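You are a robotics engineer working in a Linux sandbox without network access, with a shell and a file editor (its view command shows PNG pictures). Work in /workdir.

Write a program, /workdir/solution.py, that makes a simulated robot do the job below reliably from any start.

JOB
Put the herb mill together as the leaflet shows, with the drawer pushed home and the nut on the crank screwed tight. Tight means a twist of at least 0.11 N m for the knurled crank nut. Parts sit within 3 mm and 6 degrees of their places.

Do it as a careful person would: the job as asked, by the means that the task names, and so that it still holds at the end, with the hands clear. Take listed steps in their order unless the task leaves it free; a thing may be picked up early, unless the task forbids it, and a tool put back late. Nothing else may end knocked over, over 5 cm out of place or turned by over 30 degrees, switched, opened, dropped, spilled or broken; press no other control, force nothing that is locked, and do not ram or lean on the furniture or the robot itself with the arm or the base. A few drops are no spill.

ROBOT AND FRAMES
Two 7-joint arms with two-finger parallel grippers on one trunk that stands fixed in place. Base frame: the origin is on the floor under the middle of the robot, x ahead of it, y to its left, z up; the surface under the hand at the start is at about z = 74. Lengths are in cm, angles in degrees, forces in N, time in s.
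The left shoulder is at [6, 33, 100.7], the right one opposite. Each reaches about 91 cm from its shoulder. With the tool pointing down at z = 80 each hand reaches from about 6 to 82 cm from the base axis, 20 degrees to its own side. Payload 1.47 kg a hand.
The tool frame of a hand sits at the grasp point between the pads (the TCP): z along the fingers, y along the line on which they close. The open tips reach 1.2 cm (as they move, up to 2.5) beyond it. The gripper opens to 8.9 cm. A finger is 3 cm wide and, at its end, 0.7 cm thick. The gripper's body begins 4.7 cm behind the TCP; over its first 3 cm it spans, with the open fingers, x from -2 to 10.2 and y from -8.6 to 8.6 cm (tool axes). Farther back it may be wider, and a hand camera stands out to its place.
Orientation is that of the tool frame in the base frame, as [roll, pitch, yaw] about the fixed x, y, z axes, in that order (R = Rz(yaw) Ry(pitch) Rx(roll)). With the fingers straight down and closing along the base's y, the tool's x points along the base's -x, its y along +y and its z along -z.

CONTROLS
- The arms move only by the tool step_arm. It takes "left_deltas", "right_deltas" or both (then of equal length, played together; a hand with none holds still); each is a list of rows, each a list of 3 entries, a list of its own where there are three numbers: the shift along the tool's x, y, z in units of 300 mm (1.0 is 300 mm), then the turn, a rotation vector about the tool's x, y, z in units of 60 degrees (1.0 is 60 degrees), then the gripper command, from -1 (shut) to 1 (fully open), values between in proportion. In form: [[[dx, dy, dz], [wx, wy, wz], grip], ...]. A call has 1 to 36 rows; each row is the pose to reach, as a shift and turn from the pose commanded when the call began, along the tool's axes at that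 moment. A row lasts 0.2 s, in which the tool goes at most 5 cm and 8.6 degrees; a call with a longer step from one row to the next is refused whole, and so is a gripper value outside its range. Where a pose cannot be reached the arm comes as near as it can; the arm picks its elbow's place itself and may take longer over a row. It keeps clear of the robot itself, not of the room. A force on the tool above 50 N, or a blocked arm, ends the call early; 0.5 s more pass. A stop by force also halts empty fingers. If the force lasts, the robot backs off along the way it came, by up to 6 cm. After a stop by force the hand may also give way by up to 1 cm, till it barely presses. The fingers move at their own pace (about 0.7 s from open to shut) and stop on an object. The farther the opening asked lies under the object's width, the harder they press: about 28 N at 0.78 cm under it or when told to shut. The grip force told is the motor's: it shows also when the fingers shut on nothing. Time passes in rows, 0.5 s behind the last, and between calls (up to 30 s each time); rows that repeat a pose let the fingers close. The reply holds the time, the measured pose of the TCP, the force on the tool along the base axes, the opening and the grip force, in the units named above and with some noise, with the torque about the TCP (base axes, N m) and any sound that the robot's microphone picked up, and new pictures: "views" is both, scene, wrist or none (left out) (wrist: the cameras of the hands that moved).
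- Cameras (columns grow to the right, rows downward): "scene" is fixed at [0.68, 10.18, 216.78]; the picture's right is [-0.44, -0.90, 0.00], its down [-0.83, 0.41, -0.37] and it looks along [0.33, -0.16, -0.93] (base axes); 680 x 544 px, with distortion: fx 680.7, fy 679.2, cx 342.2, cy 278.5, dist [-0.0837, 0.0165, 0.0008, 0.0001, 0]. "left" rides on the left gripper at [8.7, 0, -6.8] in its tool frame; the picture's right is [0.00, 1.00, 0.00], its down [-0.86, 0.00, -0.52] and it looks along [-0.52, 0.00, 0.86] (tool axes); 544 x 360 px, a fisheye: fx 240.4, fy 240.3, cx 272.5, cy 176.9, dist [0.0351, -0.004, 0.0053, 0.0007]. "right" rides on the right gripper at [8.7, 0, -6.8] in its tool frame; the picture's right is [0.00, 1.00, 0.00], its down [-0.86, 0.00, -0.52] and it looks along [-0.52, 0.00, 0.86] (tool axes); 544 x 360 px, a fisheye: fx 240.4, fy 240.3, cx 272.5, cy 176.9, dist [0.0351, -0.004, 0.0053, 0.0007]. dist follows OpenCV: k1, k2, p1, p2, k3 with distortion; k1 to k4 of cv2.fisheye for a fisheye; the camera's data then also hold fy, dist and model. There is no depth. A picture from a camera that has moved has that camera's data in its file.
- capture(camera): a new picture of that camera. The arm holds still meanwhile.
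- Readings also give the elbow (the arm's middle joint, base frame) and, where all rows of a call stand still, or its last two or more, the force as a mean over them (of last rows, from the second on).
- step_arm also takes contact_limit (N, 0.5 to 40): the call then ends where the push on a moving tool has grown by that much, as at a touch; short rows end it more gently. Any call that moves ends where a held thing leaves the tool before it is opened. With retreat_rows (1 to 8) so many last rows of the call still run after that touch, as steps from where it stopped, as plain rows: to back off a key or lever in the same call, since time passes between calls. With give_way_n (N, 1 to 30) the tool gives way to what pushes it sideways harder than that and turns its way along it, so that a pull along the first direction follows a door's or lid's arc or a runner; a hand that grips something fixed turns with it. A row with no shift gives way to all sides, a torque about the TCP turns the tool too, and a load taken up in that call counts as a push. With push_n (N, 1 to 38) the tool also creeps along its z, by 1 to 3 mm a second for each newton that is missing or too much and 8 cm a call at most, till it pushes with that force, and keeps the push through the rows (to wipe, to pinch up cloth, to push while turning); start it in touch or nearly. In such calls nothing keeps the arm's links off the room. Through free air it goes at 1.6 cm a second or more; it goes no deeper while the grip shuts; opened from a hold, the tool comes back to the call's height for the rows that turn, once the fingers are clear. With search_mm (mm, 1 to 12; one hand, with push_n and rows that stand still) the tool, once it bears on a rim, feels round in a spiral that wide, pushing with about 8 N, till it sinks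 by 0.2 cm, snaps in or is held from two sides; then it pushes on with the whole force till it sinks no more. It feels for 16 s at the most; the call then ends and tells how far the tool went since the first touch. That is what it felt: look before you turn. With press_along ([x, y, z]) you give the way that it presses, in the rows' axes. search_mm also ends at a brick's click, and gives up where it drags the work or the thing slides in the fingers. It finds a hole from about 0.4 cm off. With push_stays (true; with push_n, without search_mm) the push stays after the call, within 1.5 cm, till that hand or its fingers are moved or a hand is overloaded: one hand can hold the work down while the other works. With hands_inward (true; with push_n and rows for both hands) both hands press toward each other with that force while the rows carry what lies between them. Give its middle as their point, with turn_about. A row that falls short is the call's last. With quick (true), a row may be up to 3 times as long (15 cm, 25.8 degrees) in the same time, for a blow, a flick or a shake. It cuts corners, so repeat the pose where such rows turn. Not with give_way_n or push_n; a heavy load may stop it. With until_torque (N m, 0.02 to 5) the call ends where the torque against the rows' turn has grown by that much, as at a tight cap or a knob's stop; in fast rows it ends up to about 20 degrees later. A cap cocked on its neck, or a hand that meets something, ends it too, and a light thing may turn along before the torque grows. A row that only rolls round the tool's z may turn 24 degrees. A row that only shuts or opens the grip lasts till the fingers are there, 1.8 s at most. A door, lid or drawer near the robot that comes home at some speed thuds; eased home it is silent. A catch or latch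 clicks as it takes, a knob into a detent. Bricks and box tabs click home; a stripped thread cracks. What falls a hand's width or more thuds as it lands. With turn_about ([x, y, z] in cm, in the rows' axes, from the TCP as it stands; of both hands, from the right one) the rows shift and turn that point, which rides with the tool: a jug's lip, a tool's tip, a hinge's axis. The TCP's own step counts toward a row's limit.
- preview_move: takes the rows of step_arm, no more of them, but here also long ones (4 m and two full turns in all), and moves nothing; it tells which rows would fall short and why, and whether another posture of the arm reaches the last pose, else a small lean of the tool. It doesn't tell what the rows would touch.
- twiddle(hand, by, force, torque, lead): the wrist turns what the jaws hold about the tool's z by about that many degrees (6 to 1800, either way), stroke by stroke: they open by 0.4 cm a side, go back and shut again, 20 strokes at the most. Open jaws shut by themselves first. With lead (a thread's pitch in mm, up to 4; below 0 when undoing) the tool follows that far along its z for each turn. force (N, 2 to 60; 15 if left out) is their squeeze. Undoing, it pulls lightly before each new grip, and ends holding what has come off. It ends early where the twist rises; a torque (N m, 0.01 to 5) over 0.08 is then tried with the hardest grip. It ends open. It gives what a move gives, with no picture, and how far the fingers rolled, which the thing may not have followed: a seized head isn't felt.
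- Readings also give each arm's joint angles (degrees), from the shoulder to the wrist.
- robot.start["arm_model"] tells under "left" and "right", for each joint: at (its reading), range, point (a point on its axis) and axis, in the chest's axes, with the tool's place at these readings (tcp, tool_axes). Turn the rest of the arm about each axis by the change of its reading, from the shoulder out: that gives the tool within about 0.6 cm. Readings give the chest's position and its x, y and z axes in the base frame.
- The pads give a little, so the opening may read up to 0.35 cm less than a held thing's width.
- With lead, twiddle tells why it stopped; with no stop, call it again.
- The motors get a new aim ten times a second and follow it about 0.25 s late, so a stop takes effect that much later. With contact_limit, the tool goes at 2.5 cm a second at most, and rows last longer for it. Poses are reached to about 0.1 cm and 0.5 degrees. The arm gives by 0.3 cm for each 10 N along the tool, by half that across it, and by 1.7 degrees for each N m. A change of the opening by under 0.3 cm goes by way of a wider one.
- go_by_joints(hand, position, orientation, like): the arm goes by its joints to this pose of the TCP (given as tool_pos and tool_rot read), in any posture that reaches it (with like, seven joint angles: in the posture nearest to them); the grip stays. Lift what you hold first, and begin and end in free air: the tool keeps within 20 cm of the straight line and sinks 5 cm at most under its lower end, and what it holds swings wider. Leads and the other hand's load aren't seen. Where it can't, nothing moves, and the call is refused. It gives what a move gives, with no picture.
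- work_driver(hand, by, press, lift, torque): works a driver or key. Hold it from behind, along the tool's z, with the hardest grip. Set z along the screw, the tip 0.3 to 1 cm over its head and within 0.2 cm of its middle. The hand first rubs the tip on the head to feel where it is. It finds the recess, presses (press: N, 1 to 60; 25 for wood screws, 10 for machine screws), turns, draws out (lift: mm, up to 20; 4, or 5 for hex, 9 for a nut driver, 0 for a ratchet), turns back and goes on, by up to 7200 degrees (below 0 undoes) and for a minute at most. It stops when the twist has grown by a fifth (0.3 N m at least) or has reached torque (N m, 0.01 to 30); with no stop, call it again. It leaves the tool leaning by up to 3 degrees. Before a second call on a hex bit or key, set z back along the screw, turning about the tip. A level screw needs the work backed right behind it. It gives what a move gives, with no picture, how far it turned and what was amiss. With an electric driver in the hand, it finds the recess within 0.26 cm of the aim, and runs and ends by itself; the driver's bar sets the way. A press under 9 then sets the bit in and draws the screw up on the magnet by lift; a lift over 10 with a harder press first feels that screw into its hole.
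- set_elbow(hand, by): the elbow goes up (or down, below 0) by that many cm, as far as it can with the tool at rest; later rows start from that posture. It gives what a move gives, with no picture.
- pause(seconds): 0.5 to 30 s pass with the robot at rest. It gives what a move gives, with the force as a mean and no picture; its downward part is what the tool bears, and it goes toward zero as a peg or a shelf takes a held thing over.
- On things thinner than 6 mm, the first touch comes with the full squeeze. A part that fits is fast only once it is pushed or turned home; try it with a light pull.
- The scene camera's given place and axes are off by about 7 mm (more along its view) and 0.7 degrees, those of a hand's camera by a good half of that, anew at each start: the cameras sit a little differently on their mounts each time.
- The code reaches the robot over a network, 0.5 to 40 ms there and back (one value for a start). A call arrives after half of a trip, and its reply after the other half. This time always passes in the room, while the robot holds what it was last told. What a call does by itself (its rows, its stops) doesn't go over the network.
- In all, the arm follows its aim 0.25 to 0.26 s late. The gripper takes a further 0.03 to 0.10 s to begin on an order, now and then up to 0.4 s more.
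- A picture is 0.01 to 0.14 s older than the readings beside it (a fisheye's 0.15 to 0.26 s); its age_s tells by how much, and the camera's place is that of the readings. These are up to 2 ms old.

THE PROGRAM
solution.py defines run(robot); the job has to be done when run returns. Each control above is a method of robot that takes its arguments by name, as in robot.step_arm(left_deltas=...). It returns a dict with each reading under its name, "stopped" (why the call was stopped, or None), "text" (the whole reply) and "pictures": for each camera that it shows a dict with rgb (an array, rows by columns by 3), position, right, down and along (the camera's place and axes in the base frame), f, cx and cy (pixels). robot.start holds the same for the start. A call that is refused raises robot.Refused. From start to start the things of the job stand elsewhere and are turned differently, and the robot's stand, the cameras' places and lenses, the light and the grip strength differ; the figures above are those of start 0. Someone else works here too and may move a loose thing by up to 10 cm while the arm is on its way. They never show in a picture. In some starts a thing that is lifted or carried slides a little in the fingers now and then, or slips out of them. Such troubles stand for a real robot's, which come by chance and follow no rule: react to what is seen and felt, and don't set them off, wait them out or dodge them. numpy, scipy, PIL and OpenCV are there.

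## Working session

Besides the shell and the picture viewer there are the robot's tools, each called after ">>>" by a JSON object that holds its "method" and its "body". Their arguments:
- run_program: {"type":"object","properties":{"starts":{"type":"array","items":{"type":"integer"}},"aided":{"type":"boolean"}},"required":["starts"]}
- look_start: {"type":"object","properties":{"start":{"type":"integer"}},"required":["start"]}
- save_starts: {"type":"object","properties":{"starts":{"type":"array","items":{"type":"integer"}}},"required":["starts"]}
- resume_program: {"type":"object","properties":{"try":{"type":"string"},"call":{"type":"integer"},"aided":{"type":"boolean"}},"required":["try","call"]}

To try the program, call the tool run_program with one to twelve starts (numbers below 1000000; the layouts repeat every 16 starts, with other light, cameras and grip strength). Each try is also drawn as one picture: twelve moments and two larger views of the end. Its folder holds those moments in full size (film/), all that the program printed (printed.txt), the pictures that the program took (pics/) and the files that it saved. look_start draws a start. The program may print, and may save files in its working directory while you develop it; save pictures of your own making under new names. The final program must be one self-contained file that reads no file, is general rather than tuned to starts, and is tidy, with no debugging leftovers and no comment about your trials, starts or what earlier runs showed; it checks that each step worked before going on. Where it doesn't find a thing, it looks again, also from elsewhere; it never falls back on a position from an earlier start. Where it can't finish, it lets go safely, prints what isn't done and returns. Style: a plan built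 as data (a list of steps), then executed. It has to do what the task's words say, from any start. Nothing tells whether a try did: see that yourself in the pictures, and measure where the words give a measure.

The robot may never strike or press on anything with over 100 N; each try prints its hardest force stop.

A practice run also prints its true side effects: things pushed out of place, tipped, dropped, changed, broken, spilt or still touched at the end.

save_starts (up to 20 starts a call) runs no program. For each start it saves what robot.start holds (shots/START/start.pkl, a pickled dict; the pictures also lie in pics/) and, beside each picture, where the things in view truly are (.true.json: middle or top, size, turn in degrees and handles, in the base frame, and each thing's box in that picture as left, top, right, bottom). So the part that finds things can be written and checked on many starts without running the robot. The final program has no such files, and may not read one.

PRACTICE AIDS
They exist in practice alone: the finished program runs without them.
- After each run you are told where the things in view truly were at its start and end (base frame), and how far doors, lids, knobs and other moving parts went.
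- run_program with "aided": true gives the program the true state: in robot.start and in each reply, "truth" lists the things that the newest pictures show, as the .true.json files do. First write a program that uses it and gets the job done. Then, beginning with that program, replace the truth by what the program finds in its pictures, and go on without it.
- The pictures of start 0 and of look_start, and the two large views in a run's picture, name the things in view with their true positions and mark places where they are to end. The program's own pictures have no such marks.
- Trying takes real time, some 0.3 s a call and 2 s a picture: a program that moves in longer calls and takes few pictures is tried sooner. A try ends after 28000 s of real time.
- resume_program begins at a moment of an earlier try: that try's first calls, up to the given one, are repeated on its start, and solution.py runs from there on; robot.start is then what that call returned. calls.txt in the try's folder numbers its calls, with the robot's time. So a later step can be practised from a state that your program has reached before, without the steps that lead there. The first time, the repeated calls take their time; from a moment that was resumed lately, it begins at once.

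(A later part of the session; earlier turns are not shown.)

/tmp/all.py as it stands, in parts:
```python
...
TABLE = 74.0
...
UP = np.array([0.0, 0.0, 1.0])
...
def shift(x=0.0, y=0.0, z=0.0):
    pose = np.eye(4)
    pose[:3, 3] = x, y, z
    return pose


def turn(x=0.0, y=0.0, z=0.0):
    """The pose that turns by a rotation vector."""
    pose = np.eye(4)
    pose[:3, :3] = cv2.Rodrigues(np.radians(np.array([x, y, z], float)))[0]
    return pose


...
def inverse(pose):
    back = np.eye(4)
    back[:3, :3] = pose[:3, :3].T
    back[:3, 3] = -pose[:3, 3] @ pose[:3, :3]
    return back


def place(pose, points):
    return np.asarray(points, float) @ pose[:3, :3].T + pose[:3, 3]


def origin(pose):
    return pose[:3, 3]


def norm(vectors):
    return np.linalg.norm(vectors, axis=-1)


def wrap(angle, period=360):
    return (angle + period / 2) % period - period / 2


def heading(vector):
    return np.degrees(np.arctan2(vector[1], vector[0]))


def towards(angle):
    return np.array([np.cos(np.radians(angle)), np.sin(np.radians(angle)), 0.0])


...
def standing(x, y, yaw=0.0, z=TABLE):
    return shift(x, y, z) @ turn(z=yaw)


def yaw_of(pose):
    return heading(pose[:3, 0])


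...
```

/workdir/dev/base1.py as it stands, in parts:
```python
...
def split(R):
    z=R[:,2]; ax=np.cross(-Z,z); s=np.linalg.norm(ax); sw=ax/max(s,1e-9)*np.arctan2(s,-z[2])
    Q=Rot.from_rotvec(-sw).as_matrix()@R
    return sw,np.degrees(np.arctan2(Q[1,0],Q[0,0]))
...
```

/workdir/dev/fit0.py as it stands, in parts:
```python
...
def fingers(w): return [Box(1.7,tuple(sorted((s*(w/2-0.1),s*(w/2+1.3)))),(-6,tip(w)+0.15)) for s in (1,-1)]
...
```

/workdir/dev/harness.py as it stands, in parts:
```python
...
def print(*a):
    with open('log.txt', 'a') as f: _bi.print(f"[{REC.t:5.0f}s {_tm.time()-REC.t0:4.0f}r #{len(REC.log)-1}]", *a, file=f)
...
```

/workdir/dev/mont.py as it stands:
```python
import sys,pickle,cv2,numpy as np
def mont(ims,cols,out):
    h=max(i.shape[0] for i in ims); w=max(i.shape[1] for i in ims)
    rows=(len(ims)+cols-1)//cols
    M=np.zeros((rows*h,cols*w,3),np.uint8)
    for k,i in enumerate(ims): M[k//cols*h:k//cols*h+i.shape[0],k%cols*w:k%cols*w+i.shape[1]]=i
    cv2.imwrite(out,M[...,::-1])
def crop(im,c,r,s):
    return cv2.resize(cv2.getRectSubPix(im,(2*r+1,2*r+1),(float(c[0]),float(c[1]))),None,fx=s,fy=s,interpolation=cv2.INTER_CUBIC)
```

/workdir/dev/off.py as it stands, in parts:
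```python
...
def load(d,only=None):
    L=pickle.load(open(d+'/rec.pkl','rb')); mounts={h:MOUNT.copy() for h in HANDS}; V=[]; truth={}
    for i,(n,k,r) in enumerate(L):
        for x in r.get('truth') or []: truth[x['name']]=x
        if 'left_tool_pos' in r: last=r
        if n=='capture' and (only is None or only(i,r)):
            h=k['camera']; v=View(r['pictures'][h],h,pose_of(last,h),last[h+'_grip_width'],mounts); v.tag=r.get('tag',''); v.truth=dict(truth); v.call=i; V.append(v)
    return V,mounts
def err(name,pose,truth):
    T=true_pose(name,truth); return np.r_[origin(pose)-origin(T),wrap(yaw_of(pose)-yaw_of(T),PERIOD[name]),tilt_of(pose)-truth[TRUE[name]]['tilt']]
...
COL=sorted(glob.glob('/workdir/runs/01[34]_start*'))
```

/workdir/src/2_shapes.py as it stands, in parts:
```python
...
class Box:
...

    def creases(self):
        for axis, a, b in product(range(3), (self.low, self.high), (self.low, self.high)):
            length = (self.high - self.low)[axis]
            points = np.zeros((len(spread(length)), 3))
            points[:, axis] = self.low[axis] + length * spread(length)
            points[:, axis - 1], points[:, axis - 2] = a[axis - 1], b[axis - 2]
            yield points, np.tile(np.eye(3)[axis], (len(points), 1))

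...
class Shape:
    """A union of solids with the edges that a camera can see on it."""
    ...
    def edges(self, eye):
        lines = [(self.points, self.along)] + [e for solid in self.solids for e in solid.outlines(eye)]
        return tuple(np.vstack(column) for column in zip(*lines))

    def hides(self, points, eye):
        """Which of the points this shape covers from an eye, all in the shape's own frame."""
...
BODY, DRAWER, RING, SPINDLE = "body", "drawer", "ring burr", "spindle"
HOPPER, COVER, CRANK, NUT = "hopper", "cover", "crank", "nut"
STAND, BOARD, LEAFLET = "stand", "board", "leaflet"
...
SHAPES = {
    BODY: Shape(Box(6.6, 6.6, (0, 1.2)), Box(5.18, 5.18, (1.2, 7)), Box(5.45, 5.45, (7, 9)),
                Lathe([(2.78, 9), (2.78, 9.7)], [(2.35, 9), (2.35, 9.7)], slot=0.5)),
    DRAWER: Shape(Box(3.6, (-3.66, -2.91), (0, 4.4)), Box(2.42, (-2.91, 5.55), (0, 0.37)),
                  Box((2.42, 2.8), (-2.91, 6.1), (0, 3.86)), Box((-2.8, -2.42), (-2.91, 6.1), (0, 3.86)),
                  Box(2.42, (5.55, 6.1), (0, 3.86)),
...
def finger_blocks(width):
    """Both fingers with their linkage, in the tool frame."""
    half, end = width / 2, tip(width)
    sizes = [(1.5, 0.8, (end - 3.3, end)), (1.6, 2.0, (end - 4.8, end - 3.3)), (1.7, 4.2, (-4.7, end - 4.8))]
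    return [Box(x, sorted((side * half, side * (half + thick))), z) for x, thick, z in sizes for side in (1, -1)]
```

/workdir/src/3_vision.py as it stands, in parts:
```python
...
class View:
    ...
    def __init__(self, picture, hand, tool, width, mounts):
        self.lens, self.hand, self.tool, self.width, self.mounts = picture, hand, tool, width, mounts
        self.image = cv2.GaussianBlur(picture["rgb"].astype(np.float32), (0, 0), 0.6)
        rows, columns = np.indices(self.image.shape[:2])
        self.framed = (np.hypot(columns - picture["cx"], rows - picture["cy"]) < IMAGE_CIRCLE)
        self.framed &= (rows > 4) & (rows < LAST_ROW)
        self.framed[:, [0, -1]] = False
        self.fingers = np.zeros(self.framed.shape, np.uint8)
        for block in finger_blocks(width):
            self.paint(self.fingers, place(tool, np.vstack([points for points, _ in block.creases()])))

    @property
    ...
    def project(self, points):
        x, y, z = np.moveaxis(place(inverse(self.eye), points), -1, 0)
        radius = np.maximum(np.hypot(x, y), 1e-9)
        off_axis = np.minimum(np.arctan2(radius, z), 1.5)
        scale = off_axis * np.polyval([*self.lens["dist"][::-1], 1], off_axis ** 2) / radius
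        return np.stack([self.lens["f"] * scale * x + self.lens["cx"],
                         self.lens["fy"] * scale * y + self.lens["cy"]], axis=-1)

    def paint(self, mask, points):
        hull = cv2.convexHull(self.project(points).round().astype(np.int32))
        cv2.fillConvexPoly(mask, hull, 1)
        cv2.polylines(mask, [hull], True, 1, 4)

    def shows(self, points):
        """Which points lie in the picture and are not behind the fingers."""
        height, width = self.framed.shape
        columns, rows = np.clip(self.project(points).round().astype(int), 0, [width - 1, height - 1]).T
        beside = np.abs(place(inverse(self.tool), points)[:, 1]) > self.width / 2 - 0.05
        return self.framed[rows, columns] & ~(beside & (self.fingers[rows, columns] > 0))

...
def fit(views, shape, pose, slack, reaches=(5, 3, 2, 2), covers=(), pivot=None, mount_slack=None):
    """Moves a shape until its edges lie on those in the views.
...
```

View /tmp/a.png

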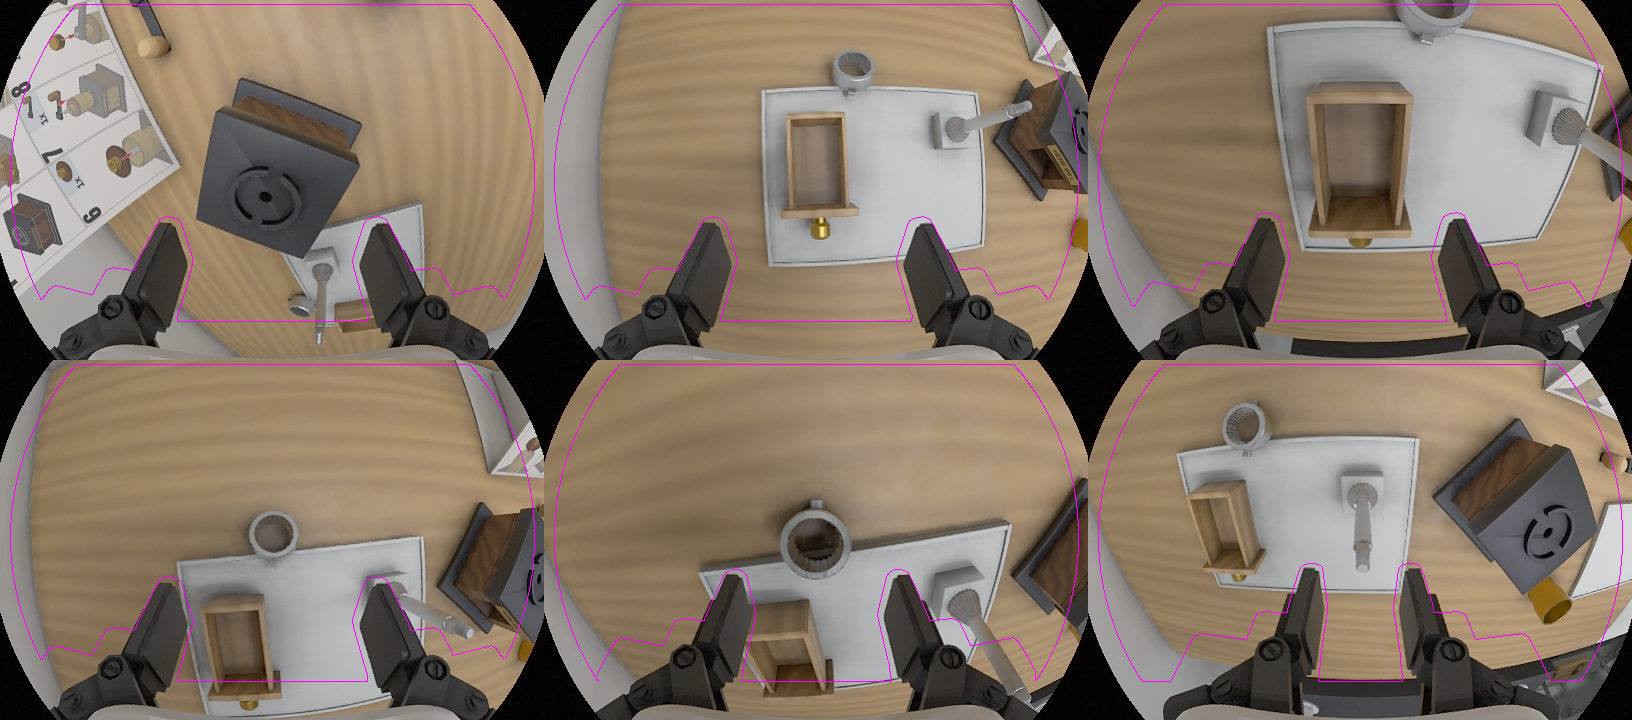

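```bash
cd /workdir/src && cat >> 3_vision.py <<'E'


CELL, CORNER, GRID = 0.25, np.array([16.0, -72.0]), (352, 592)
LEVEL, DIRECTIONS, BORDER = 0.4, 8, 96


def cells_of(points):
    """Row and column in the maps of the table."""
    cells = np.round((np.asarray(points)[..., :2] - CORNER) / CELL).astype(int)
    return tuple(np.moveaxis(np.clip(cells, 0, np.array(GRID) - 1), -1, 0))


def disc(radius):
    size = 2 * int(round(radius / CELL)) + 1
    return cv2.getStructuringElement(cv2.MORPH_ELLIPSE, (size, size))


class Overview:
    """Several views laid over each other on level planes, in which things are sought by their edges."""

    def __init__(self, views, solid=()):
        self.views, self.masks, self.levels, self.directed = views, [], {}, {}
        for view in views:
            covered = view.fingers.copy()
            for points in solid:
                view.paint(covered, points)
            self.masks.append((view.framed & (covered == 0)).astype(np.float32))

    def flattened(self, z):
        """Each view's colours on the plane at a height, with a weight for how well it sees there."""
        rows, columns = np.indices((GRID[0] // 8, GRID[1] // 8)) * 8 + 3.5
        points = np.stack([CORNER[0] + CELL * rows, CORNER[1] + CELL * columns, np.full_like(rows, z)], axis=-1)
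        for view, mask in zip(self.views, self.masks):
            sight = origin(view.eye) - points
            coarse = np.dstack([view.project(points), (sight[..., 2] / norm(sight)) ** 3]).astype(np.float32)
            x, y, weight = cv2.split(cv2.resize(coarse, GRID[::-1]))
            yield (cv2.remap(view.image, x, y, cv2.INTER_LINEAR, borderMode=cv2.BORDER_REPLICATE),
                   weight * cv2.remap(mask, x, y, cv2.INTER_NEAREST))

    def edge_map(self, level, direction):
        """How clearly an edge runs in one direction on one level; edges across it count against it."""
        if level not in self.levels:
            total, weights = 0, 0.3
            for colours, weight in self.flattened(TABLE + level * LEVEL):
                light = np.log(colours + 25)
                dx, dy = (cv2.Sobel(light, cv2.CV_32F, *order, scale=1 / 8) for order in ((0, 1), (1, 0)))
                xx, xy, yy = (cv2.transform(a * b, np.ones((1, 3))) for a, b in ((dx, dx), (dx, dy), (dy, dy)))
                total = total + np.array([yy - xx, -2 * xy]) * weight / (xx + yy + 0.08 ** 2)
                weights = weights + weight
            self.levels[level] = total / weights
        if (level, direction) not in self.directed:
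            cosine, sine, _ = towards(360 * direction / DIRECTIONS).tolist()
            self.directed[level, direction] = np.pad(cosine * self.levels[level][0] + sine * self.levels[level][1], BORDER)
        return self.directed[level, direction]

    def outline_terms(self, shape, pose):
        """The maps and offsets that score a shape's level edges, as seen from above."""
        eye = place(inverse(pose), origin(pose) + 200 * UP)
        points, along = shape.edges(eye)
        kept = (np.abs(along @ pose[2, :3]) < 0.4) & ~shape.hides(points, eye)
        points, along = place(pose, points[kept]), along[kept] @ pose[:3, :3].T
        every = len(points) // 120 + 1
        return [(self.edge_map(round((point[2] - TABLE) / LEVEL), round(heading(way) * DIRECTIONS / 180) % DIRECTIONS),
                 point[:2]) for point, way in zip(points[::every], along[::every])]

    def search(self, poses, terms, allowed, count):
        """Slides each pose over the table and returns the best few places as (score, pose)."""
        best, which = np.full(GRID, -1, np.float32), np.zeros(GRID, int)
        for index, pose in enumerate(poses):
            score, summands = np.zeros(GRID, np.float32), terms(pose)
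            for chart, offset in summands:
                row, column = BORDER + np.round(offset / CELL).astype(int)
                score += chart[row:row + GRID[0], column:column + GRID[1]]
            score /= len(summands)
            which[score > best] = index
            np.maximum(best, score, out=best)
        best[~allowed] = -1
        peaks = np.argwhere((best == cv2.dilate(best, np.ones((13, 13)))) & (best > 0.05))
        peaks = sorted(map(tuple, peaks), key=lambda cell: -best[cell])[:count]
        return [(best[cell], shift(*CORNER + CELL * np.array(cell)) @ poses[which[cell]]) for cell in peaks]

    def search_shape(self, shape, poses, allowed, count):
        return self.search(poses, lambda pose: self.outline_terms(shape, pose), allowed, count)

    def foreign(self):
        """How much each spot differs in hue from the table top, from 0 to 1."""
        total, weights = 0, 0.02
        for colours, weight in self.flattened(TABLE):
            hue = (colours[..., 0] - colours[..., 2]) / (colours.sum(axis=-1) + 10)
            wood = np.percentile(hue[weight > 0.4], 70)
            total = total + weight * np.clip(3 * np.abs(hue / wood - 1) - 1.2, 0, 1)
            weights = weights + weight
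        return (total + 0.02) / weights
E
cat > /workdir/dev/t2.py <<'E'
from off import *
cal=pickle.load(open('/tmp/cal.pkl','rb'))
ims=[]; ALL=np.ones(GRID,bool)
for d in COL:
    V,M=load(d,lambda i,r:r['tag']=='survey'); t=time.time(); T=V[-1].truth
    O=Overview(V); c=O.search_shape(SHAPES[BODY],[standing(0,0,y) for y in range(0,90,5)],ALL,3)
    print(d[-7:],'body',[(round(float(s),2),err(BODY,p,T)[:2].round(1).tolist(),round(wrap(err(BODY,p,T)[3],90))) for s,p in c],round(time.time()-t,1))
    M.update(cal[d][0]); B=cal[d][1]; t=time.time()
    O=Overview(V,[place(B,SHAPES[BODY].points)]); F=O.foreign()
    c=O.search_shape(SHAPES[BOARD],[standing(0,0,y) for y in range(0,180,3)],ALL,5)
    print('   boards',[(round(float(s),2),origin(p)[:2].round(1).tolist(),round(yaw_of(p))) for s,p in c],round(time.time()-t,1))
    for n,st in ((DRAWER,range(0,360,6)),(HOPPER,[0]),(COVER,[0]),(CRANK,range(0,360,6)),(RING,[0]),(NUT,[0]),(SPINDLE,[0])):
        t=time.time()
        c=O.search_shape(SHAPES[n],[standing(0,0,y,TABLE+z) for y in st for z in ((0,.8) if n!=SPINDLE else (1,))],ALL,8)
        e=[norm(err(n,p,T)[:2]) for s,p in c]; k=int(np.argmin(e))
        print('   ',n,'rank',k,'score %.2f'%c[k][0],'other %.2f'%c[0 if k else 1][0],err(n,c[k][1],T),round(time.time()-t,1))
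    E=np.hypot(*O.levels[6]); ims.append(cv2.resize(np.dstack([F*255,np.maximum(F*200,E*255),np.maximum(F*200,E*255)]).clip(0,255).astype(np.uint8)[::-1,::-1],None,fx=.7,fy=.7,interpolation=cv2.INTER_AREA))
mont(ims,4,'/tmp/a.png')
E
cd /workdir/dev && python3 t2.py
```

```text
start16 body [(0.46, [-0.1, 0.1], -1), (0.16, [7.4, 17.3], 19), (0.16, [7.4, 30.6], 19)] 1.6
   boards [(0.79, [62.0, 22.0], 90), (0.79, [61.0, -35.2], 93), (0.44, [61.5, -43.2], 93), (0.36, [64.5, -31.5], 3), (0.35, [65.5, 18.5], 0)] 1.9
    drawer rank 0 score 0.46 other 0.42 [0. 0. 0. 0. 0.] 7.3
    hopper rank 0 score 0.55 other 0.39 [0.05 0.1  0.   0.   0.  ] 0.7
    cover rank 0 score 0.53 other 0.37 [0.05 0.   0.   0.   0.  ] 0.1
    crank rank 0 score 0.49 other 0.37 [-0.13 -0.26  0.    2.    0.  ] 3.8
    ring burr rank 0 score 0.41 other 0.28 [ 0.05  0.05  0.   85.    0.  ] 0.1
    nut rank 0 score 0.69 other 0.65 [ 0.05  0.05  0.   -0.    0.  ] 0.0
    spindle rank 0 score 0.30 other 0.19 [-0.1  0.   0.   0.   0. ] 0.7
start17 body [(0.5, [0.0, 0.2], 1), (0.17, [-4.5, 34.4], 41), (0.16, [-8.0, 17.6], 41)] 1.1
   boards [(0.71, [65.0, 23.8], 90), (0.67, [62.2, -36.0], 96), (0.37, [68.5, 20.2], 0), (0.36, [61.8, -31.0], 96), (0.36, [37.2, -42.8], 90)] 1.5
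    drawer rank 0 score 0.50 other 0.45 [ 0.05 -0.05  0.   -1.    0.  ] 6.6
    hopper rank 0 score 0.53 other 0.25 [ 0.15 -0.05  0.    0.    0.  ] 0.9
    cover rank 0 score 0.48 other 0.33 [0.15 0.1  0.   0.   0.  ] 0.1
    crank rank 0 score 0.45 other 0.30 [-0.06 -0.15  0.   -1.    0.  ] 4.3
    ring burr rank 0 score 0.28 other 0.27 [  0.35   0.15   0.9    9.   -16.  ] 0.1
    nut rank 0 score 0.60 other 0.57 [-0.1   0.05  0.   -0.    0.  ] 0.1
    spindle rank 0 score 0.34 other 0.22 [ 0.15  0.1   0.   -1.    0.  ] 0.6
start18 body [(0.47, [0.2, -0.1], -2), (0.19, [-6.5, 38.2], 13), (0.18, [-3.8, -41.4], 8)] 1.4
   boards [(0.82, [59.8, -34.5], 90), (0.77, [53.8, 30.0], 96), (0.46, [59.8, -43.0], 90), (0.41, [53.5, 33.2], 96), (0.39, [36.0, -46.5], 0)] 1.7
    drawer rank 0 score 0.51 other 0.44 [ 0.1  0.   0.  -0.   0. ] 7.1
    hopper rank 0 score 0.52 other 0.37 [-0.1 -0.1  0.   0.   0. ] 0.9
    cover rank 0 score 0.54 other 0.34 [ 0.15 -0.1   0.   -0.    0.  ] 0.1
    crank rank 0 score 0.44 other 0.32 [ 0.23 -0.06  0.    1.    0.  ] 2.9
    ring burr rank 0 score 0.48 other 0.27 [ 0.   0.2  0.  59.   0. ] 0.1
    nut rank 1 score 0.57 other 0.60 [-0.1  0.1  0.  -0.   0. ] 0.1
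    spindle rank 1 score 0.26 other 0.32 [-0.1 -0.1  0.  -6.   0. ] 0.6
start19 body [(0.44, [0.0, -0.2], 1), (0.19, [11.8, 36.0], -19), (0.16, [12.0, 31.0], 6)] 1.4
   boards [(0.78, [59.5, -32.5], 84), (0.71, [65.2, 28.5], 78), (0.34, [63.2, -29.5], 174), (0.34, [58.5, -43.0], 84), (0.34, [62.5, -36.5], 174)] 1.9
    drawer rank 0 score 0.49 other 0.40 [ 0.15 -0.2   0.    0.    0.  ] 7.3
    hopper rank 0 score 0.50 other 0.40 [-0.1  -0.15  0.    0.    0.  ] 0.9
    cover rank 0 score 0.66 other 0.37 [ 0.1 -0.1  0.   0.   0. ] 0.1
    crank rank 0 score 0.47 other 0.32 [ 0.1  -0.18  0.   -1.    0.  ] 3.8
    ring burr rank 0 score 0.50 other 0.35 [0.05 0.   0.   7.   0.  ] 0.1
    nut rank 0 score 0.65 other 0.45 [-0.1  -0.15  0.    0.    0.  ] 0.1
    spindle rank 0 score 0.30 other 0.23 [-0.05  0.05  0.   12.    0.  ] 0.7
start20 body [(0.49, [0.0, 0.3], -2), (0.17, [6.8, -42.7], -22), (0.17, [6.8, -28.7], -22)] 1.4
   boards [(0.8, [61.8, -39.8], 90), (0.74, [60.2, 26.2], 114), (0.47, [62.0, -47.8], 90), (0.36, [65.2, -36.2], 0), (0.33, [58.5, -36.2], 0)] 1.8
    drawer rank 0 score 0.51 other 0.41 [-0.15 -0.15  0.    0.    0.  ] 7.2
    hopper rank 0 score 0.54 other 0.38 [-0.1 -0.1  0.   0.   0. ] 0.8
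    cover rank 0 score 0.49 other 0.33 [ 0.15 -0.15  0.8   0.    0.  ] 0.1
    crank rank 0 score 0.44 other 0.32 [-0.06 -0.24  0.   -2.    0.  ] 4.1
    ring burr rank 0 score 0.50 other 0.28 [-0.05  0.1   0.    1.    0.  ] 0.1
    nut rank 0 score 0.71 other 0.65 [ 0.05 -0.1   0.    0.    0.  ] 0.0
    spindle rank 0 score 0.27 other 0.19 [  0.05  -0.05   0.   -25.     0.  ] 0.6
start21 body [(0.35, [0.3, -0.2], 1), (0.15, [11.0, 35.5], 6), (0.15, [10.8, 33.2], 6)] 1.5
   boards [(0.75, [63.2, -18.5], 93), (0.73, [69.2, 43.5], 87), (0.4, [69.5, 46.8], 87), (0.37, [40.5, -31.8], 0), (0.36, [37.2, -28.2], 90)] 1.9
    drawer rank 0 score 0.45 other 0.38 [-0.1  0.   0.  -3.   0. ] 6.3
    hopper rank 0 score 0.58 other 0.36 [0.1 0.1 0.  0.  0. ] 0.7
    cover rank 0 score 0.50 other 0.39 [ 0.1  0.   0.  -0.   0. ] 0.1
    crank rank 0 score 0.45 other 0.32 [ 0.09  0.03  0.   -1.    0.  ] 3.1
    ring burr rank 0 score 0.42 other 0.32 [ 0.1  0.1  0.  77.   0. ] 0.0
    nut rank 0 score 0.66 other 0.57 [0.15 0.05 0.   0.   0.  ] 0.0
    spindle rank 0 score 0.29 other 0.17 [-0.05  0.2   0.    3.    0.  ] 0.3
start22 body [(0.44, [0.0, 0.1], -1), (0.18, [26.5, -37.9], 29), (0.16, [11.2, -28.6], 39)] 1.1
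   boards [(0.75, [60.8, -29.8], 90), (0.69, [59.2, 26.0], 87), (0.4, [64.5, -26.0], 0), (0.37, [64.2, -33.2], 177), (0.36, [60.8, -42.8], 90)] 1.5
    drawer rank 0 score 0.48 other 0.42 [0.1 0.  0.  2.  0. ] 5.6
    hopper rank 0 score 0.51 other 0.26 [ 0.05 -0.1   0.    0.    0.  ] 0.7
    cover rank 0 score 0.62 other 0.31 [ 0.2  0.1  0.  -0.   0. ] 0.1
    crank rank 0 score 0.49 other 0.29 [ 0.12  0.04  0.   -1.    0.  ] 3.8
    ring burr rank 0 score 0.29 other 0.28 [  0.35   0.2    0.3   69.   -17.  ] 0.1
    nut rank 0 score 0.70 other 0.49 [0.1 0.  0.  0.  0. ] 0.1
    spindle rank 0 score 0.26 other 0.19 [ 0.   -0.05  0.    2.    0.  ] 0.5
start23 body [(0.41, [-0.3, 0.6], 1), (0.18, [-5.3, -35.2], -4), (0.16, [-32.6, -64.9], 11)] 1.4
   boards [(0.7, [71.0, -19.0], 75), (0.64, [64.5, 45.8], 72), (0.35, [45.8, -32.0], 0), (0.35, [75.2, -16.5], 165), (0.34, [42.0, -28.5], 90)] 1.8
    drawer rank 0 score 0.43 other 0.38 [ 0.  -0.1  0.  -2.   0. ] 6.6
    hopper rank 0 score 0.58 other 0.40 [ 0.05 -0.2   0.    0.    0.  ] 0.8
    cover rank 0 score 0.51 other 0.41 [ 0.15 -0.05  0.    0.    0.  ] 0.1
    crank rank 0 score 0.44 other 0.28 [-0.03 -0.09  0.   -1.    0.  ] 3.7
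    ring burr rank 0 score 0.45 other 0.34 [-0.1  0.   0.  76.   0. ] 0.1
    nut rank 0 score 0.67 other 0.55 [ 0.   -0.05  0.   -0.    0.  ] 0.0
    spindle rank 0 score 0.25 other 0.16 [ 0.2   0.05  0.   17.    0.  ] 0.6
start25 body [(0.43, [-0.0, 0.6], -2), (0.2, [-19.8, -43.4], 13), (0.19, [1.5, -32.2], -32)] 1.3
   boards [(0.8, [62.2, -32.5], 90), (0.72, [58.0, 24.2], 105), (0.41, [62.2, -28.5], 90), (0.38, [62.2, -36.8], 90), (0.37, [65.8, -29.0], 0)] 1.8
    drawer rank 0 score 0.45 other 0.39 [ 0.05 -0.05  0.    2.    0.  ] 6.4
    hopper rank 0 score 0.50 other 0.37 [-0.1  0.1  0.  -0.   0. ] 0.5
    cover rank 0 score 0.68 other 0.35 [0. 0. 0. 0. 0.] 0.1
    crank rank 0 score 0.48 other 0.33 [-0.03 -0.27  0.   -2.    0.  ] 3.5
    ring burr rank 0 score 0.45 other 0.34 [ -0.1   0.1   0.  -21.    0. ] 0.1
    nut rank 0 score 0.63 other 0.52 [ 0.    0.05  0.   -0.    0.  ] 0.1
    spindle rank 0 score 0.24 other 0.20 [  0.     0.05   0.   -15.     0.  ] 0.6
start26 body [(0.48, [-0.0, 0.3], -1), (0.14, [-24.8, -64.2], 4), (0.14, [0.2, 5.8], 4)] 1.6
   boards [(0.73, [60.5, -17.0], 93), (0.66, [62.8, 41.8], 93), (0.39, [64.0, -20.5], 3), (0.38, [63.8, -13.2], 3), (0.37, [60.5, -28.2], 90)] 1.8
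    drawer rank 0 score 0.44 other 0.39 [-0.1  -0.05  0.    2.    0.  ] 6.9
    hopper rank 0 score 0.47 other 0.32 [-0.05 -0.1   0.   -0.    0.  ] 0.7
    cover rank 0 score 0.63 other 0.35 [ 0.15  0.    0.   -0.    0.  ] 0.1
    crank rank 0 score 0.52 other 0.35 [ 0.04 -0.05  0.   -1.    0.  ] 4.1
    ring burr rank 0 score 0.44 other 0.29 [ 0.05  0.    0.   68.    0.  ] 0.1
    nut rank 0 score 0.62 other 0.45 [-0.1  0.1  0.  -0.   0. ] 0.1
    spindle rank 0 score 0.32 other 0.20 [-0.1   0.05  0.   -2.    0.  ] 0.6
start27 body [(0.44, [-0.1, -0.4], 0), (0.22, [-8.6, -31.4], 15), (0.17, [-3.3, -31.6], 15)] 1.4
   boards [(0.78, [62.8, -32.8], 84), (0.66, [57.2, 24.5], 96), (0.41, [63.2, -27.8], 84), (0.33, [65.8, -36.5], 174), (0.33, [66.5, -29.5], 174)] 1.8
    drawer rank 0 score 0.44 other 0.39 [ 0.  0.  0. -3.  0.] 6.7
    hopper rank 0 score 0.54 other 0.33 [0.05 0.35 0.   0.   0.  ] 0.7
    cover rank 0 score 0.68 other 0.31 [0.05 0.1  0.   0.   0.  ] 0.1
    crank rank 0 score 0.41 other 0.27 [-0.23  0.    0.   -1.    0.  ] 3.8
    ring burr rank 0 score 0.36 other 0.35 [ -0.2  -0.2   0.4   0.  -18. ] 0.1
    nut rank 0 score 0.73 other 0.45 [ 0.05  0.    0.   -0.    0.  ] 0.0
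    spindle rank 0 score 0.25 other 0.25 [ 0.05  0.05  0.   -8.    0.  ] 0.5
start28 body [(0.38, [0.5, 0.9], -2), (0.18, [-3.0, -15.1], 28), (0.14, [19.0, -50.1], -32)] 1.4
   boards [(0.79, [58.8, 26.5], 90), (0.74, [66.0, -31.2], 87), (0.36, [71.2, -31.8], 84), (0.35, [65.5, -43.0], 87), (0.35, [66.5, -25.2], 87)] 1.8
    drawer rank 0 score 0.48 other 0.40 [ 0.    0.05  0.   -1.    0.  ] 6.6
    hopper rank 0 score 0.47 other 0.39 [0.3 0.1 0.  0.  0. ] 0.7
    cover rank 0 score 0.50 other 0.36 [-0.05  0.05  0.8  -0.    0.  ] 0.1
    crank rank 0 score 0.50 other 0.37 [ 0.24 -0.02  0.    1.    0.  ] 3.5
    ring burr rank 0 score 0.48 other 0.26 [ 0.2  -0.05  0.   -1.    0.  ] 0.1
    nut rank 0 score 0.62 other 0.60 [ 0.15 -0.1   0.    0.    0.  ] 0.1
    spindle rank 0 score 0.24 other 0.20 [-0.05 -0.05  0.    0.    0.  ] 0.5
start29 body [(0.48, [0.1, 0.0], 1), (0.17, [1.3, 25.0], -29), (0.17, [-6.2, 38.2], -24)] 1.5
   boards [(0.81, [68.2, -18.0], 90), (0.63, [68.8, 45.8], 93), (0.46, [68.2, -28.2], 90), (0.37, [68.5, 48.8], 93), (0.35, [42.2, -28.5], 90)] 1.7
    drawer rank 0 score 0.42 other 0.37 [ 0.05 -0.05  0.   -3.    0.  ] 6.5
    hopper rank 0 score 0.47 other 0.29 [0.  0.1 0.  0.  0. ] 0.7
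    cover rank 0 score 0.68 other 0.29 [ 0.05 -0.1   0.   -0.    0.  ] 0.1
    crank rank 0 score 0.50 other 0.32 [-0.09 -0.15  0.    1.    0.  ] 3.9
    ring burr rank 0 score 0.37 other 0.31 [ 0.    0.25  0.2  42.   -7.  ] 0.1
    nut rank 0 score 0.64 other 0.46 [ 0.1   0.05  0.   -0.    0.  ] 0.0
    spindle rank 1 score 0.23 other 0.24 [ 0.   -0.15  0.   -2.    0.  ] 0.6
start30 body [(0.46, [-0.2, 0.3], 2), (0.17, [-3.2, 19.1], 22), (0.16, [-37.2, -64.2], 22)] 1.5
   boards [(0.78, [64.2, 41.2], 90), (0.73, [64.0, -20.8], 84), (0.43, [63.5, -28.5], 87), (0.37, [37.2, -28.2], 90), (0.34, [60.8, 37.8], 0)] 1.9
    drawer rank 0 score 0.42 other 0.34 [ 0.1  -0.05  0.   -4.    0.  ] 7.2
    hopper rank 0 score 0.55 other 0.33 [ 0.1  -0.05  0.    0.    0.  ] 0.7
    cover rank 0 score 0.49 other 0.33 [ 0.05  0.2   0.1  -0.   -6.  ] 0.1
    crank rank 0 score 0.50 other 0.30 [-0.12  0.15  0.    0.    0.  ] 4.1
    ring burr rank 0 score 0.43 other 0.29 [  0.05  -0.15   0.   -30.     0.  ] 0.1
    nut rank 0 score 0.70 other 0.52 [-0.1   0.05  0.   -0.    0.  ] 0.1
    spindle rank 0 score 0.26 other 0.17 [0.15 0.05 0.   0.   0.  ] 0.6
start31 body [(0.45, [0.4, 0.3], 0), (0.15, [2.6, 22.6], -25), (0.15, [2.9, -39.2], -25)] 1.4
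   boards [(0.73, [62.0, -13.2], 81), (0.63, [58.5, 49.0], 81), (0.37, [62.8, -9.2], 81), (0.37, [32.5, -23.5], 90), (0.37, [63.0, -7.0], 81)] 2.0
    drawer rank 0 score 0.43 other 0.36 [0.05 0.2  0.   2.   0.  ] 7.0
    hopper rank 0 score 0.51 other 0.37 [ 0.1  -0.05  0.   -0.    0.  ] 1.0
    cover rank 0 score 0.59 other 0.33 [0.1  0.15 0.   0.   0.  ] 0.1
    crank rank 0 score 0.53 other 0.36 [-0.01  0.03  0.    0.    0.  ] 3.9
    ring burr rank 0 score 0.51 other 0.29 [-0.05 -0.05  0.   72.    0.  ] 0.1
    nut rank 0 score 0.69 other 0.49 [ 0.1   0.05  0.   -0.    0.  ] 0.0
    spindle rank 0 score 0.27 other 0.19 [ 0.2  -0.05  0.   10.    0.  ] 0.5
start72 body [(0.39, [0.1, -0.1], 2), (0.17, [24.4, 39.0], 22), (0.16, [20.9, 38.7], 22)] 1.6
   boards [(0.82, [59.2, -16.8], 90), (0.66, [64.0, 42.2], 93), (0.43, [59.2, -28.2], 90), (0.4, [55.8, -13.2], 0), (0.4, [62.5, -13.2], 0)] 1.7
    drawer rank 0 score 0.46 other 0.40 [ 0.05  0.05  0.   -2.    0.  ] 6.7
    hopper rank 0 score 0.50 other 0.40 [0.15 0.05 0.   0.   0.  ] 0.9
    cover rank 0 score 0.63 other 0.39 [0.15 0.   0.   0.   0.  ] 0.1
    crank rank 0 score 0.50 other 0.39 [ 0.01 -0.09  0.   -1.    0.  ] 3.9
    ring burr rank 0 score 0.45 other 0.29 [ 0.2  0.   0.  35.   0. ] 0.1
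    nut rank 0 score 0.61 other 0.46 [ 0.  -0.1  0.   0.   0. ] 0.0
    spindle rank 0 score 0.28 other 0.17 [-0.05  0.1   0.   -2.    0.  ] 0.5
```

View /tmp/a.png

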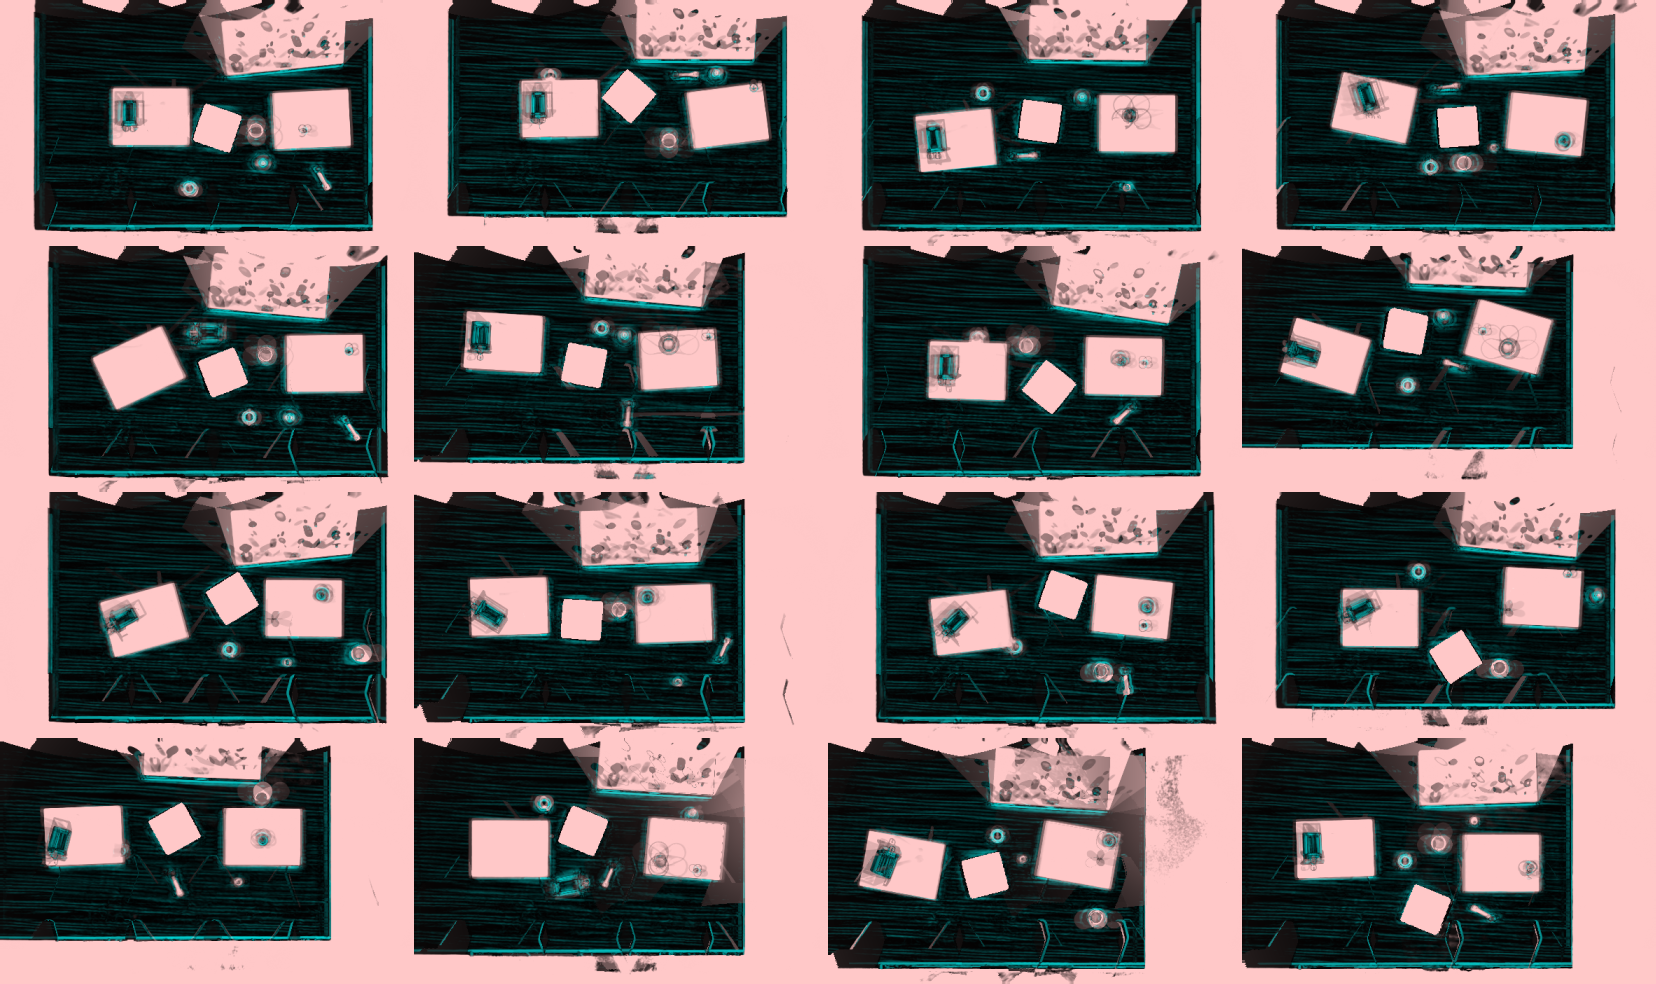

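```bash
cd /workdir/src && python3 - <<'E'
s=open('3_vision.py').read()
s=s.replace('''        self.fingers = np.zeros(self.framed.shape, np.uint8)
        for block in finger_blocks(width):
            self.paint(self.fingers, place(tool, np.vstack([points for points, _ in block.creases()])))
''','''        self.fingers = [place(tool, block.corners()) for block in finger_blocks(width)]
''')
s=s.replace('''    def paint(self, mask, points):
        hull = cv2.convexHull(self.project(points).round().astype(np.int32))
        cv2.fillConvexPoly(mask, hull, 1)
        cv2.polylines(mask, [hull], True, 1, 4)
''','''    def covered_by(self, clouds):
        """The pixels taken up by convex things, each given as points."""
        mask = np.zeros(self.framed.shape, np.uint8)
        for points in clouds:
            hull = cv2.convexHull(self.project(points).round().astype(np.int32))
            cv2.fillConvexPoly(mask, hull, 1)
            cv2.polylines(mask, [hull], True, 1, 5)
        return mask > 0
''')
s=s.replace("~(beside & (self.fingers[rows, columns] > 0))","~(beside & self.covered_by(self.fingers)[rows, columns])")
s=s.replace('''        self.views, self.masks, self.levels, self.directed = views, [], {}, {}
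        for view in views:
            covered = view.fingers.copy()
            for points in solid:
                view.paint(covered, points)
            self.masks.append((view.framed & (covered == 0)).astype(np.float32))
''','''        self.views, self.levels, self.directed = views, {}, {}
        self.masks = [np.float32(view.framed & ~view.covered_by([*view.fingers, *solid])) for view in views]
''')
s=s.replace('''        total, weights = 0, 0.02
        for colours, weight in self.flattened(TABLE):
            hue = (colours[..., 0] - colours[..., 2]) / (colours.sum(axis=-1) + 10)
            wood = np.percentile(hue[weight > 0.4], 70)
            total = total + weight * np.clip(3 * np.abs(hue / wood - 1) - 1.2, 0, 1)
            weights = weights + weight
        return (total + 0.02) / weights
''','''        colours, weights = map(np.array, zip(*self.flattened(TABLE)))
        hues = (colours[..., 0] - colours[..., 2]) / (colours.sum(axis=-1) + 10)
        for hand in {view.hand for view in self.views}:
            own = [view.hand == hand for view in self.views]
            hues[own] /= np.percentile(hues[own][weights[own] > 0.4], 75)
        differences = np.clip(3 * np.abs(hues - 1) - 1.2, 0, 1)
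        return ((weights * differences).sum(axis=0) + 0.02) / (weights.sum(axis=0) + 0.02)
''')
open('3_vision.py','w').write(s)
s=open('2_shapes.py').read()
s=s.replace('''    def creases(self):
        for axis, a, b''','''    def corners(self):
        return np.array(list(product(*zip(self.low, self.high))))

    def creases(self):
        for axis, a, b''')
open('2_shapes.py','w').write(s)
E
cat > /workdir/dev/t3.py <<'E'
from off import *
cal=pickle.load(open('/tmp/cal.pkl','rb'))
ALL=np.ones(GRID,bool); out={}
LABEL=np.array([[x,-5.47,z] for x in np.linspace(-3,3,9) for z in (7.55,7.95,8.35)])
for d in COL:
    V,M=load(d,lambda i,r:r['tag'] in('survey','cal')); t=time.time(); S=V[:8]; T=S[-1].truth
    M.update(cal[d][0]); B=cal[d][1]
    collar=Shape(SHAPES[BODY].solids[3]); line=''
    for k in range(4):
        P=B@turn(z=90*k); pts=place(P,LABEL); tot=0; W=0; best=0
        for v in V:
            sight=origin(v.eye)-pts[13]; c=-(sight@P[:3,1])/norm(sight); w=max(c-.2,0)*v.shows(pts).all()/norm(sight)*30
            if w>0:
                col=v.colours(v.project(pts)[None])[0].mean(0); tot+=w*(col[0]-col[2])/(col.sum()+30); W+=w
        line+=f' | {tot/(W+1e-9):.2f} w{W:.2f}'
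    n=[np.mean([fit([v],collar,B@turn(z=90*k),[0]*6,(2,))[1] for v in V[8:]]) for k in (0,1)]
    print(d[-7:],line,'notch',np.round(n,3))
E
cd /workdir/dev && python3 t3.py
```

```text
start16  | 0.20 w0.11 | 0.03 w0.91 | 0.15 w0.37 | 0.10 w0.98 notch [0.61 0.54]
start17  | 0.22 w1.10 | 0.10 w1.18 | 0.08 w0.17 | 0.12 w0.35 notch [0.68 0.6 ]
start18  | 0.00 w0.00 | 0.12 w1.16 | 0.19 w0.24 | 0.10 w1.02 notch [0.64 0.56]
start19  | 0.19 w0.10 | 0.08 w1.04 | 0.00 w0.00 | 0.10 w0.96 notch [0.68 0.59]
start20  | 0.22 w0.48 | 0.11 w0.99 | 0.11 w0.13 | 0.08 w0.83 notch [0.66 0.59]
start21  | 0.21 w0.44 | 0.09 w0.80 | 0.00 w0.00 | 0.09 w0.82 notch [0.66 0.59]
start22  | 0.19 w0.37 | 0.09 w0.73 | 0.13 w0.57 | 0.09 w0.68 notch [0.68 0.61]
start23  | 0.22 w1.05 | 0.00 w0.00 | 0.09 w0.58 | 0.11 w1.04 notch [0.6  0.55]
start25  | 0.21 w0.83 | 0.06 w0.54 | 0.13 w0.05 | 0.11 w0.75 notch [0.65 0.58]
start26  | 0.23 w0.83 | 0.00 w0.00 | 0.06 w0.49 | 0.16 w0.17 notch [0.66 0.6 ]
start27  | 0.23 w0.47 | 0.03 w0.95 | 0.00 w0.00 | 0.14 w0.54 notch [0.66 0.59]
start28  | 0.23 w0.32 | 0.11 w0.50 | 0.17 w0.17 | 0.16 w0.40 notch [0.67 0.59]
start29  | 0.20 w0.91 | 0.09 w0.71 | 0.08 w0.53 | 0.00 w0.00 notch [0.63 0.56]
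start30  | 0.00 w0.00 | 0.13 w0.46 | 0.13 w0.96 | 0.10 w1.07 notch [0.55 0.5 ]
start31  | 0.23 w0.49 | 0.14 w0.06 | 0.08 w0.68 | 0.17 w0.17 notch [0.78 0.69]
start72  | 0.17 w0.24 | 0.09 w0.38 | 0.07 w0.09 | 0.11 w0.55 notch [0.69 0.62]
```

```bash
cd /workdir/dev && cat > t3.py <<'E'
from off import *
cal=pickle.load(open('/tmp/cal.pkl','rb'))
LABEL=np.array([[[x,-5.47,z] for x in xs for z in (7.6,7.95,8.3)] for xs in ((-3.1,-2,-1,1,2,3.1),(-4.9,-4.6,-4.3,4.3,4.6,4.9))])
ims=[]
for d in COL:
    V,M=load(d,lambda i,r:r['tag'] in('survey','cal')); t=time.time(); S=V[:8]; T=S[-1].truth
    M.update(cal[d][0]); B=cal[d][1]; line=''
    for k in (0,2,1,3):
        P=B@turn(z=90*k); pts=place(P,LABEL); tot=0; W=0; best=(0,None)
        for v in V:
            sight=origin(v.eye)-pts.mean((0,1)); c=-(sight@P[:3,1])/norm(sight); w=max(c-.2,0)*v.shows(pts.reshape(-1,3)).all()/norm(sight)*30
            if w>0:
                col=v.colours(v.project(pts)).mean(1); y=(col[:,0]+col[:,1]-2*col[:,2])/(col.sum(1)+30); tot+=w*(y[0]-y[1]); W+=w
                if w>best[0]: best=(w,v)
        line+=f' | {tot/(W+1e-9):.2f} w{W:.2f}'
        if k in(0,2):
            X,Z=np.meshgrid(np.arange(-7,7,.07),np.arange(10,0,-.07))
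            ims.append((255*(best[1].colours(best[1].project(place(P,np.dstack([X,X*0-5.4,Z])))).clip(0,255)/255)**.6).astype(np.uint8) if best[1] else np.zeros(X.shape+(3,),np.uint8))
    print(d[-7:],line)
mont(ims,8,'/tmp/a.png')
E
python3 t3.py
```

```text
start16  | 0.08 w0.10 | -0.00 w0.25 | -0.04 w0.91 | -0.01 w0.98
start17  | 0.22 w0.57 | -0.06 w0.17 | -0.00 w0.85 | 0.03 w0.11
start18  | 0.00 w0.00 | -0.01 w0.18 | -0.02 w1.16 | -0.02 w1.02
start19  | 0.05 w0.10 | 0.00 w0.00 | -0.03 w1.04 | -0.02 w0.96
start20  | 0.10 w0.48 | 0.00 w0.00 | -0.01 w0.99 | -0.00 w0.83
start21  | 0.10 w0.44 | 0.00 w0.00 | -0.02 w0.80 | -0.03 w0.82
start22  | 0.21 w0.37 | -0.01 w0.57 | -0.01 w0.39 | 0.02 w0.68
start23  | 0.20 w1.05 | -0.01 w0.58 | 0.00 w0.00 | -0.00 w1.04
start25  | 0.21 w0.83 | -0.00 w0.05 | 0.01 w0.54 | -0.02 w0.75
start26  | 0.17 w0.49 | -0.05 w0.49 | 0.00 w0.00 | -0.01 w0.17
start27  | 0.16 w0.47 | 0.00 w0.00 | -0.03 w0.91 | 0.00 w0.54
start28  | 0.09 w0.32 | -0.00 w0.17 | -0.03 w0.50 | -0.01 w0.40
start29  | 0.16 w0.54 | -0.02 w0.53 | -0.02 w0.48 | 0.00 w0.00
start30  | 0.00 w0.00 | 0.01 w0.96 | -0.01 w0.46 | -0.00 w0.72
start31  | 0.16 w0.49 | 0.01 w0.28 | -0.02 w0.06 | -0.01 w0.16
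start72  | 0.12 w0.24 | -0.01 w0.09 | 0.00 w0.38 | -0.02 w0.55
```

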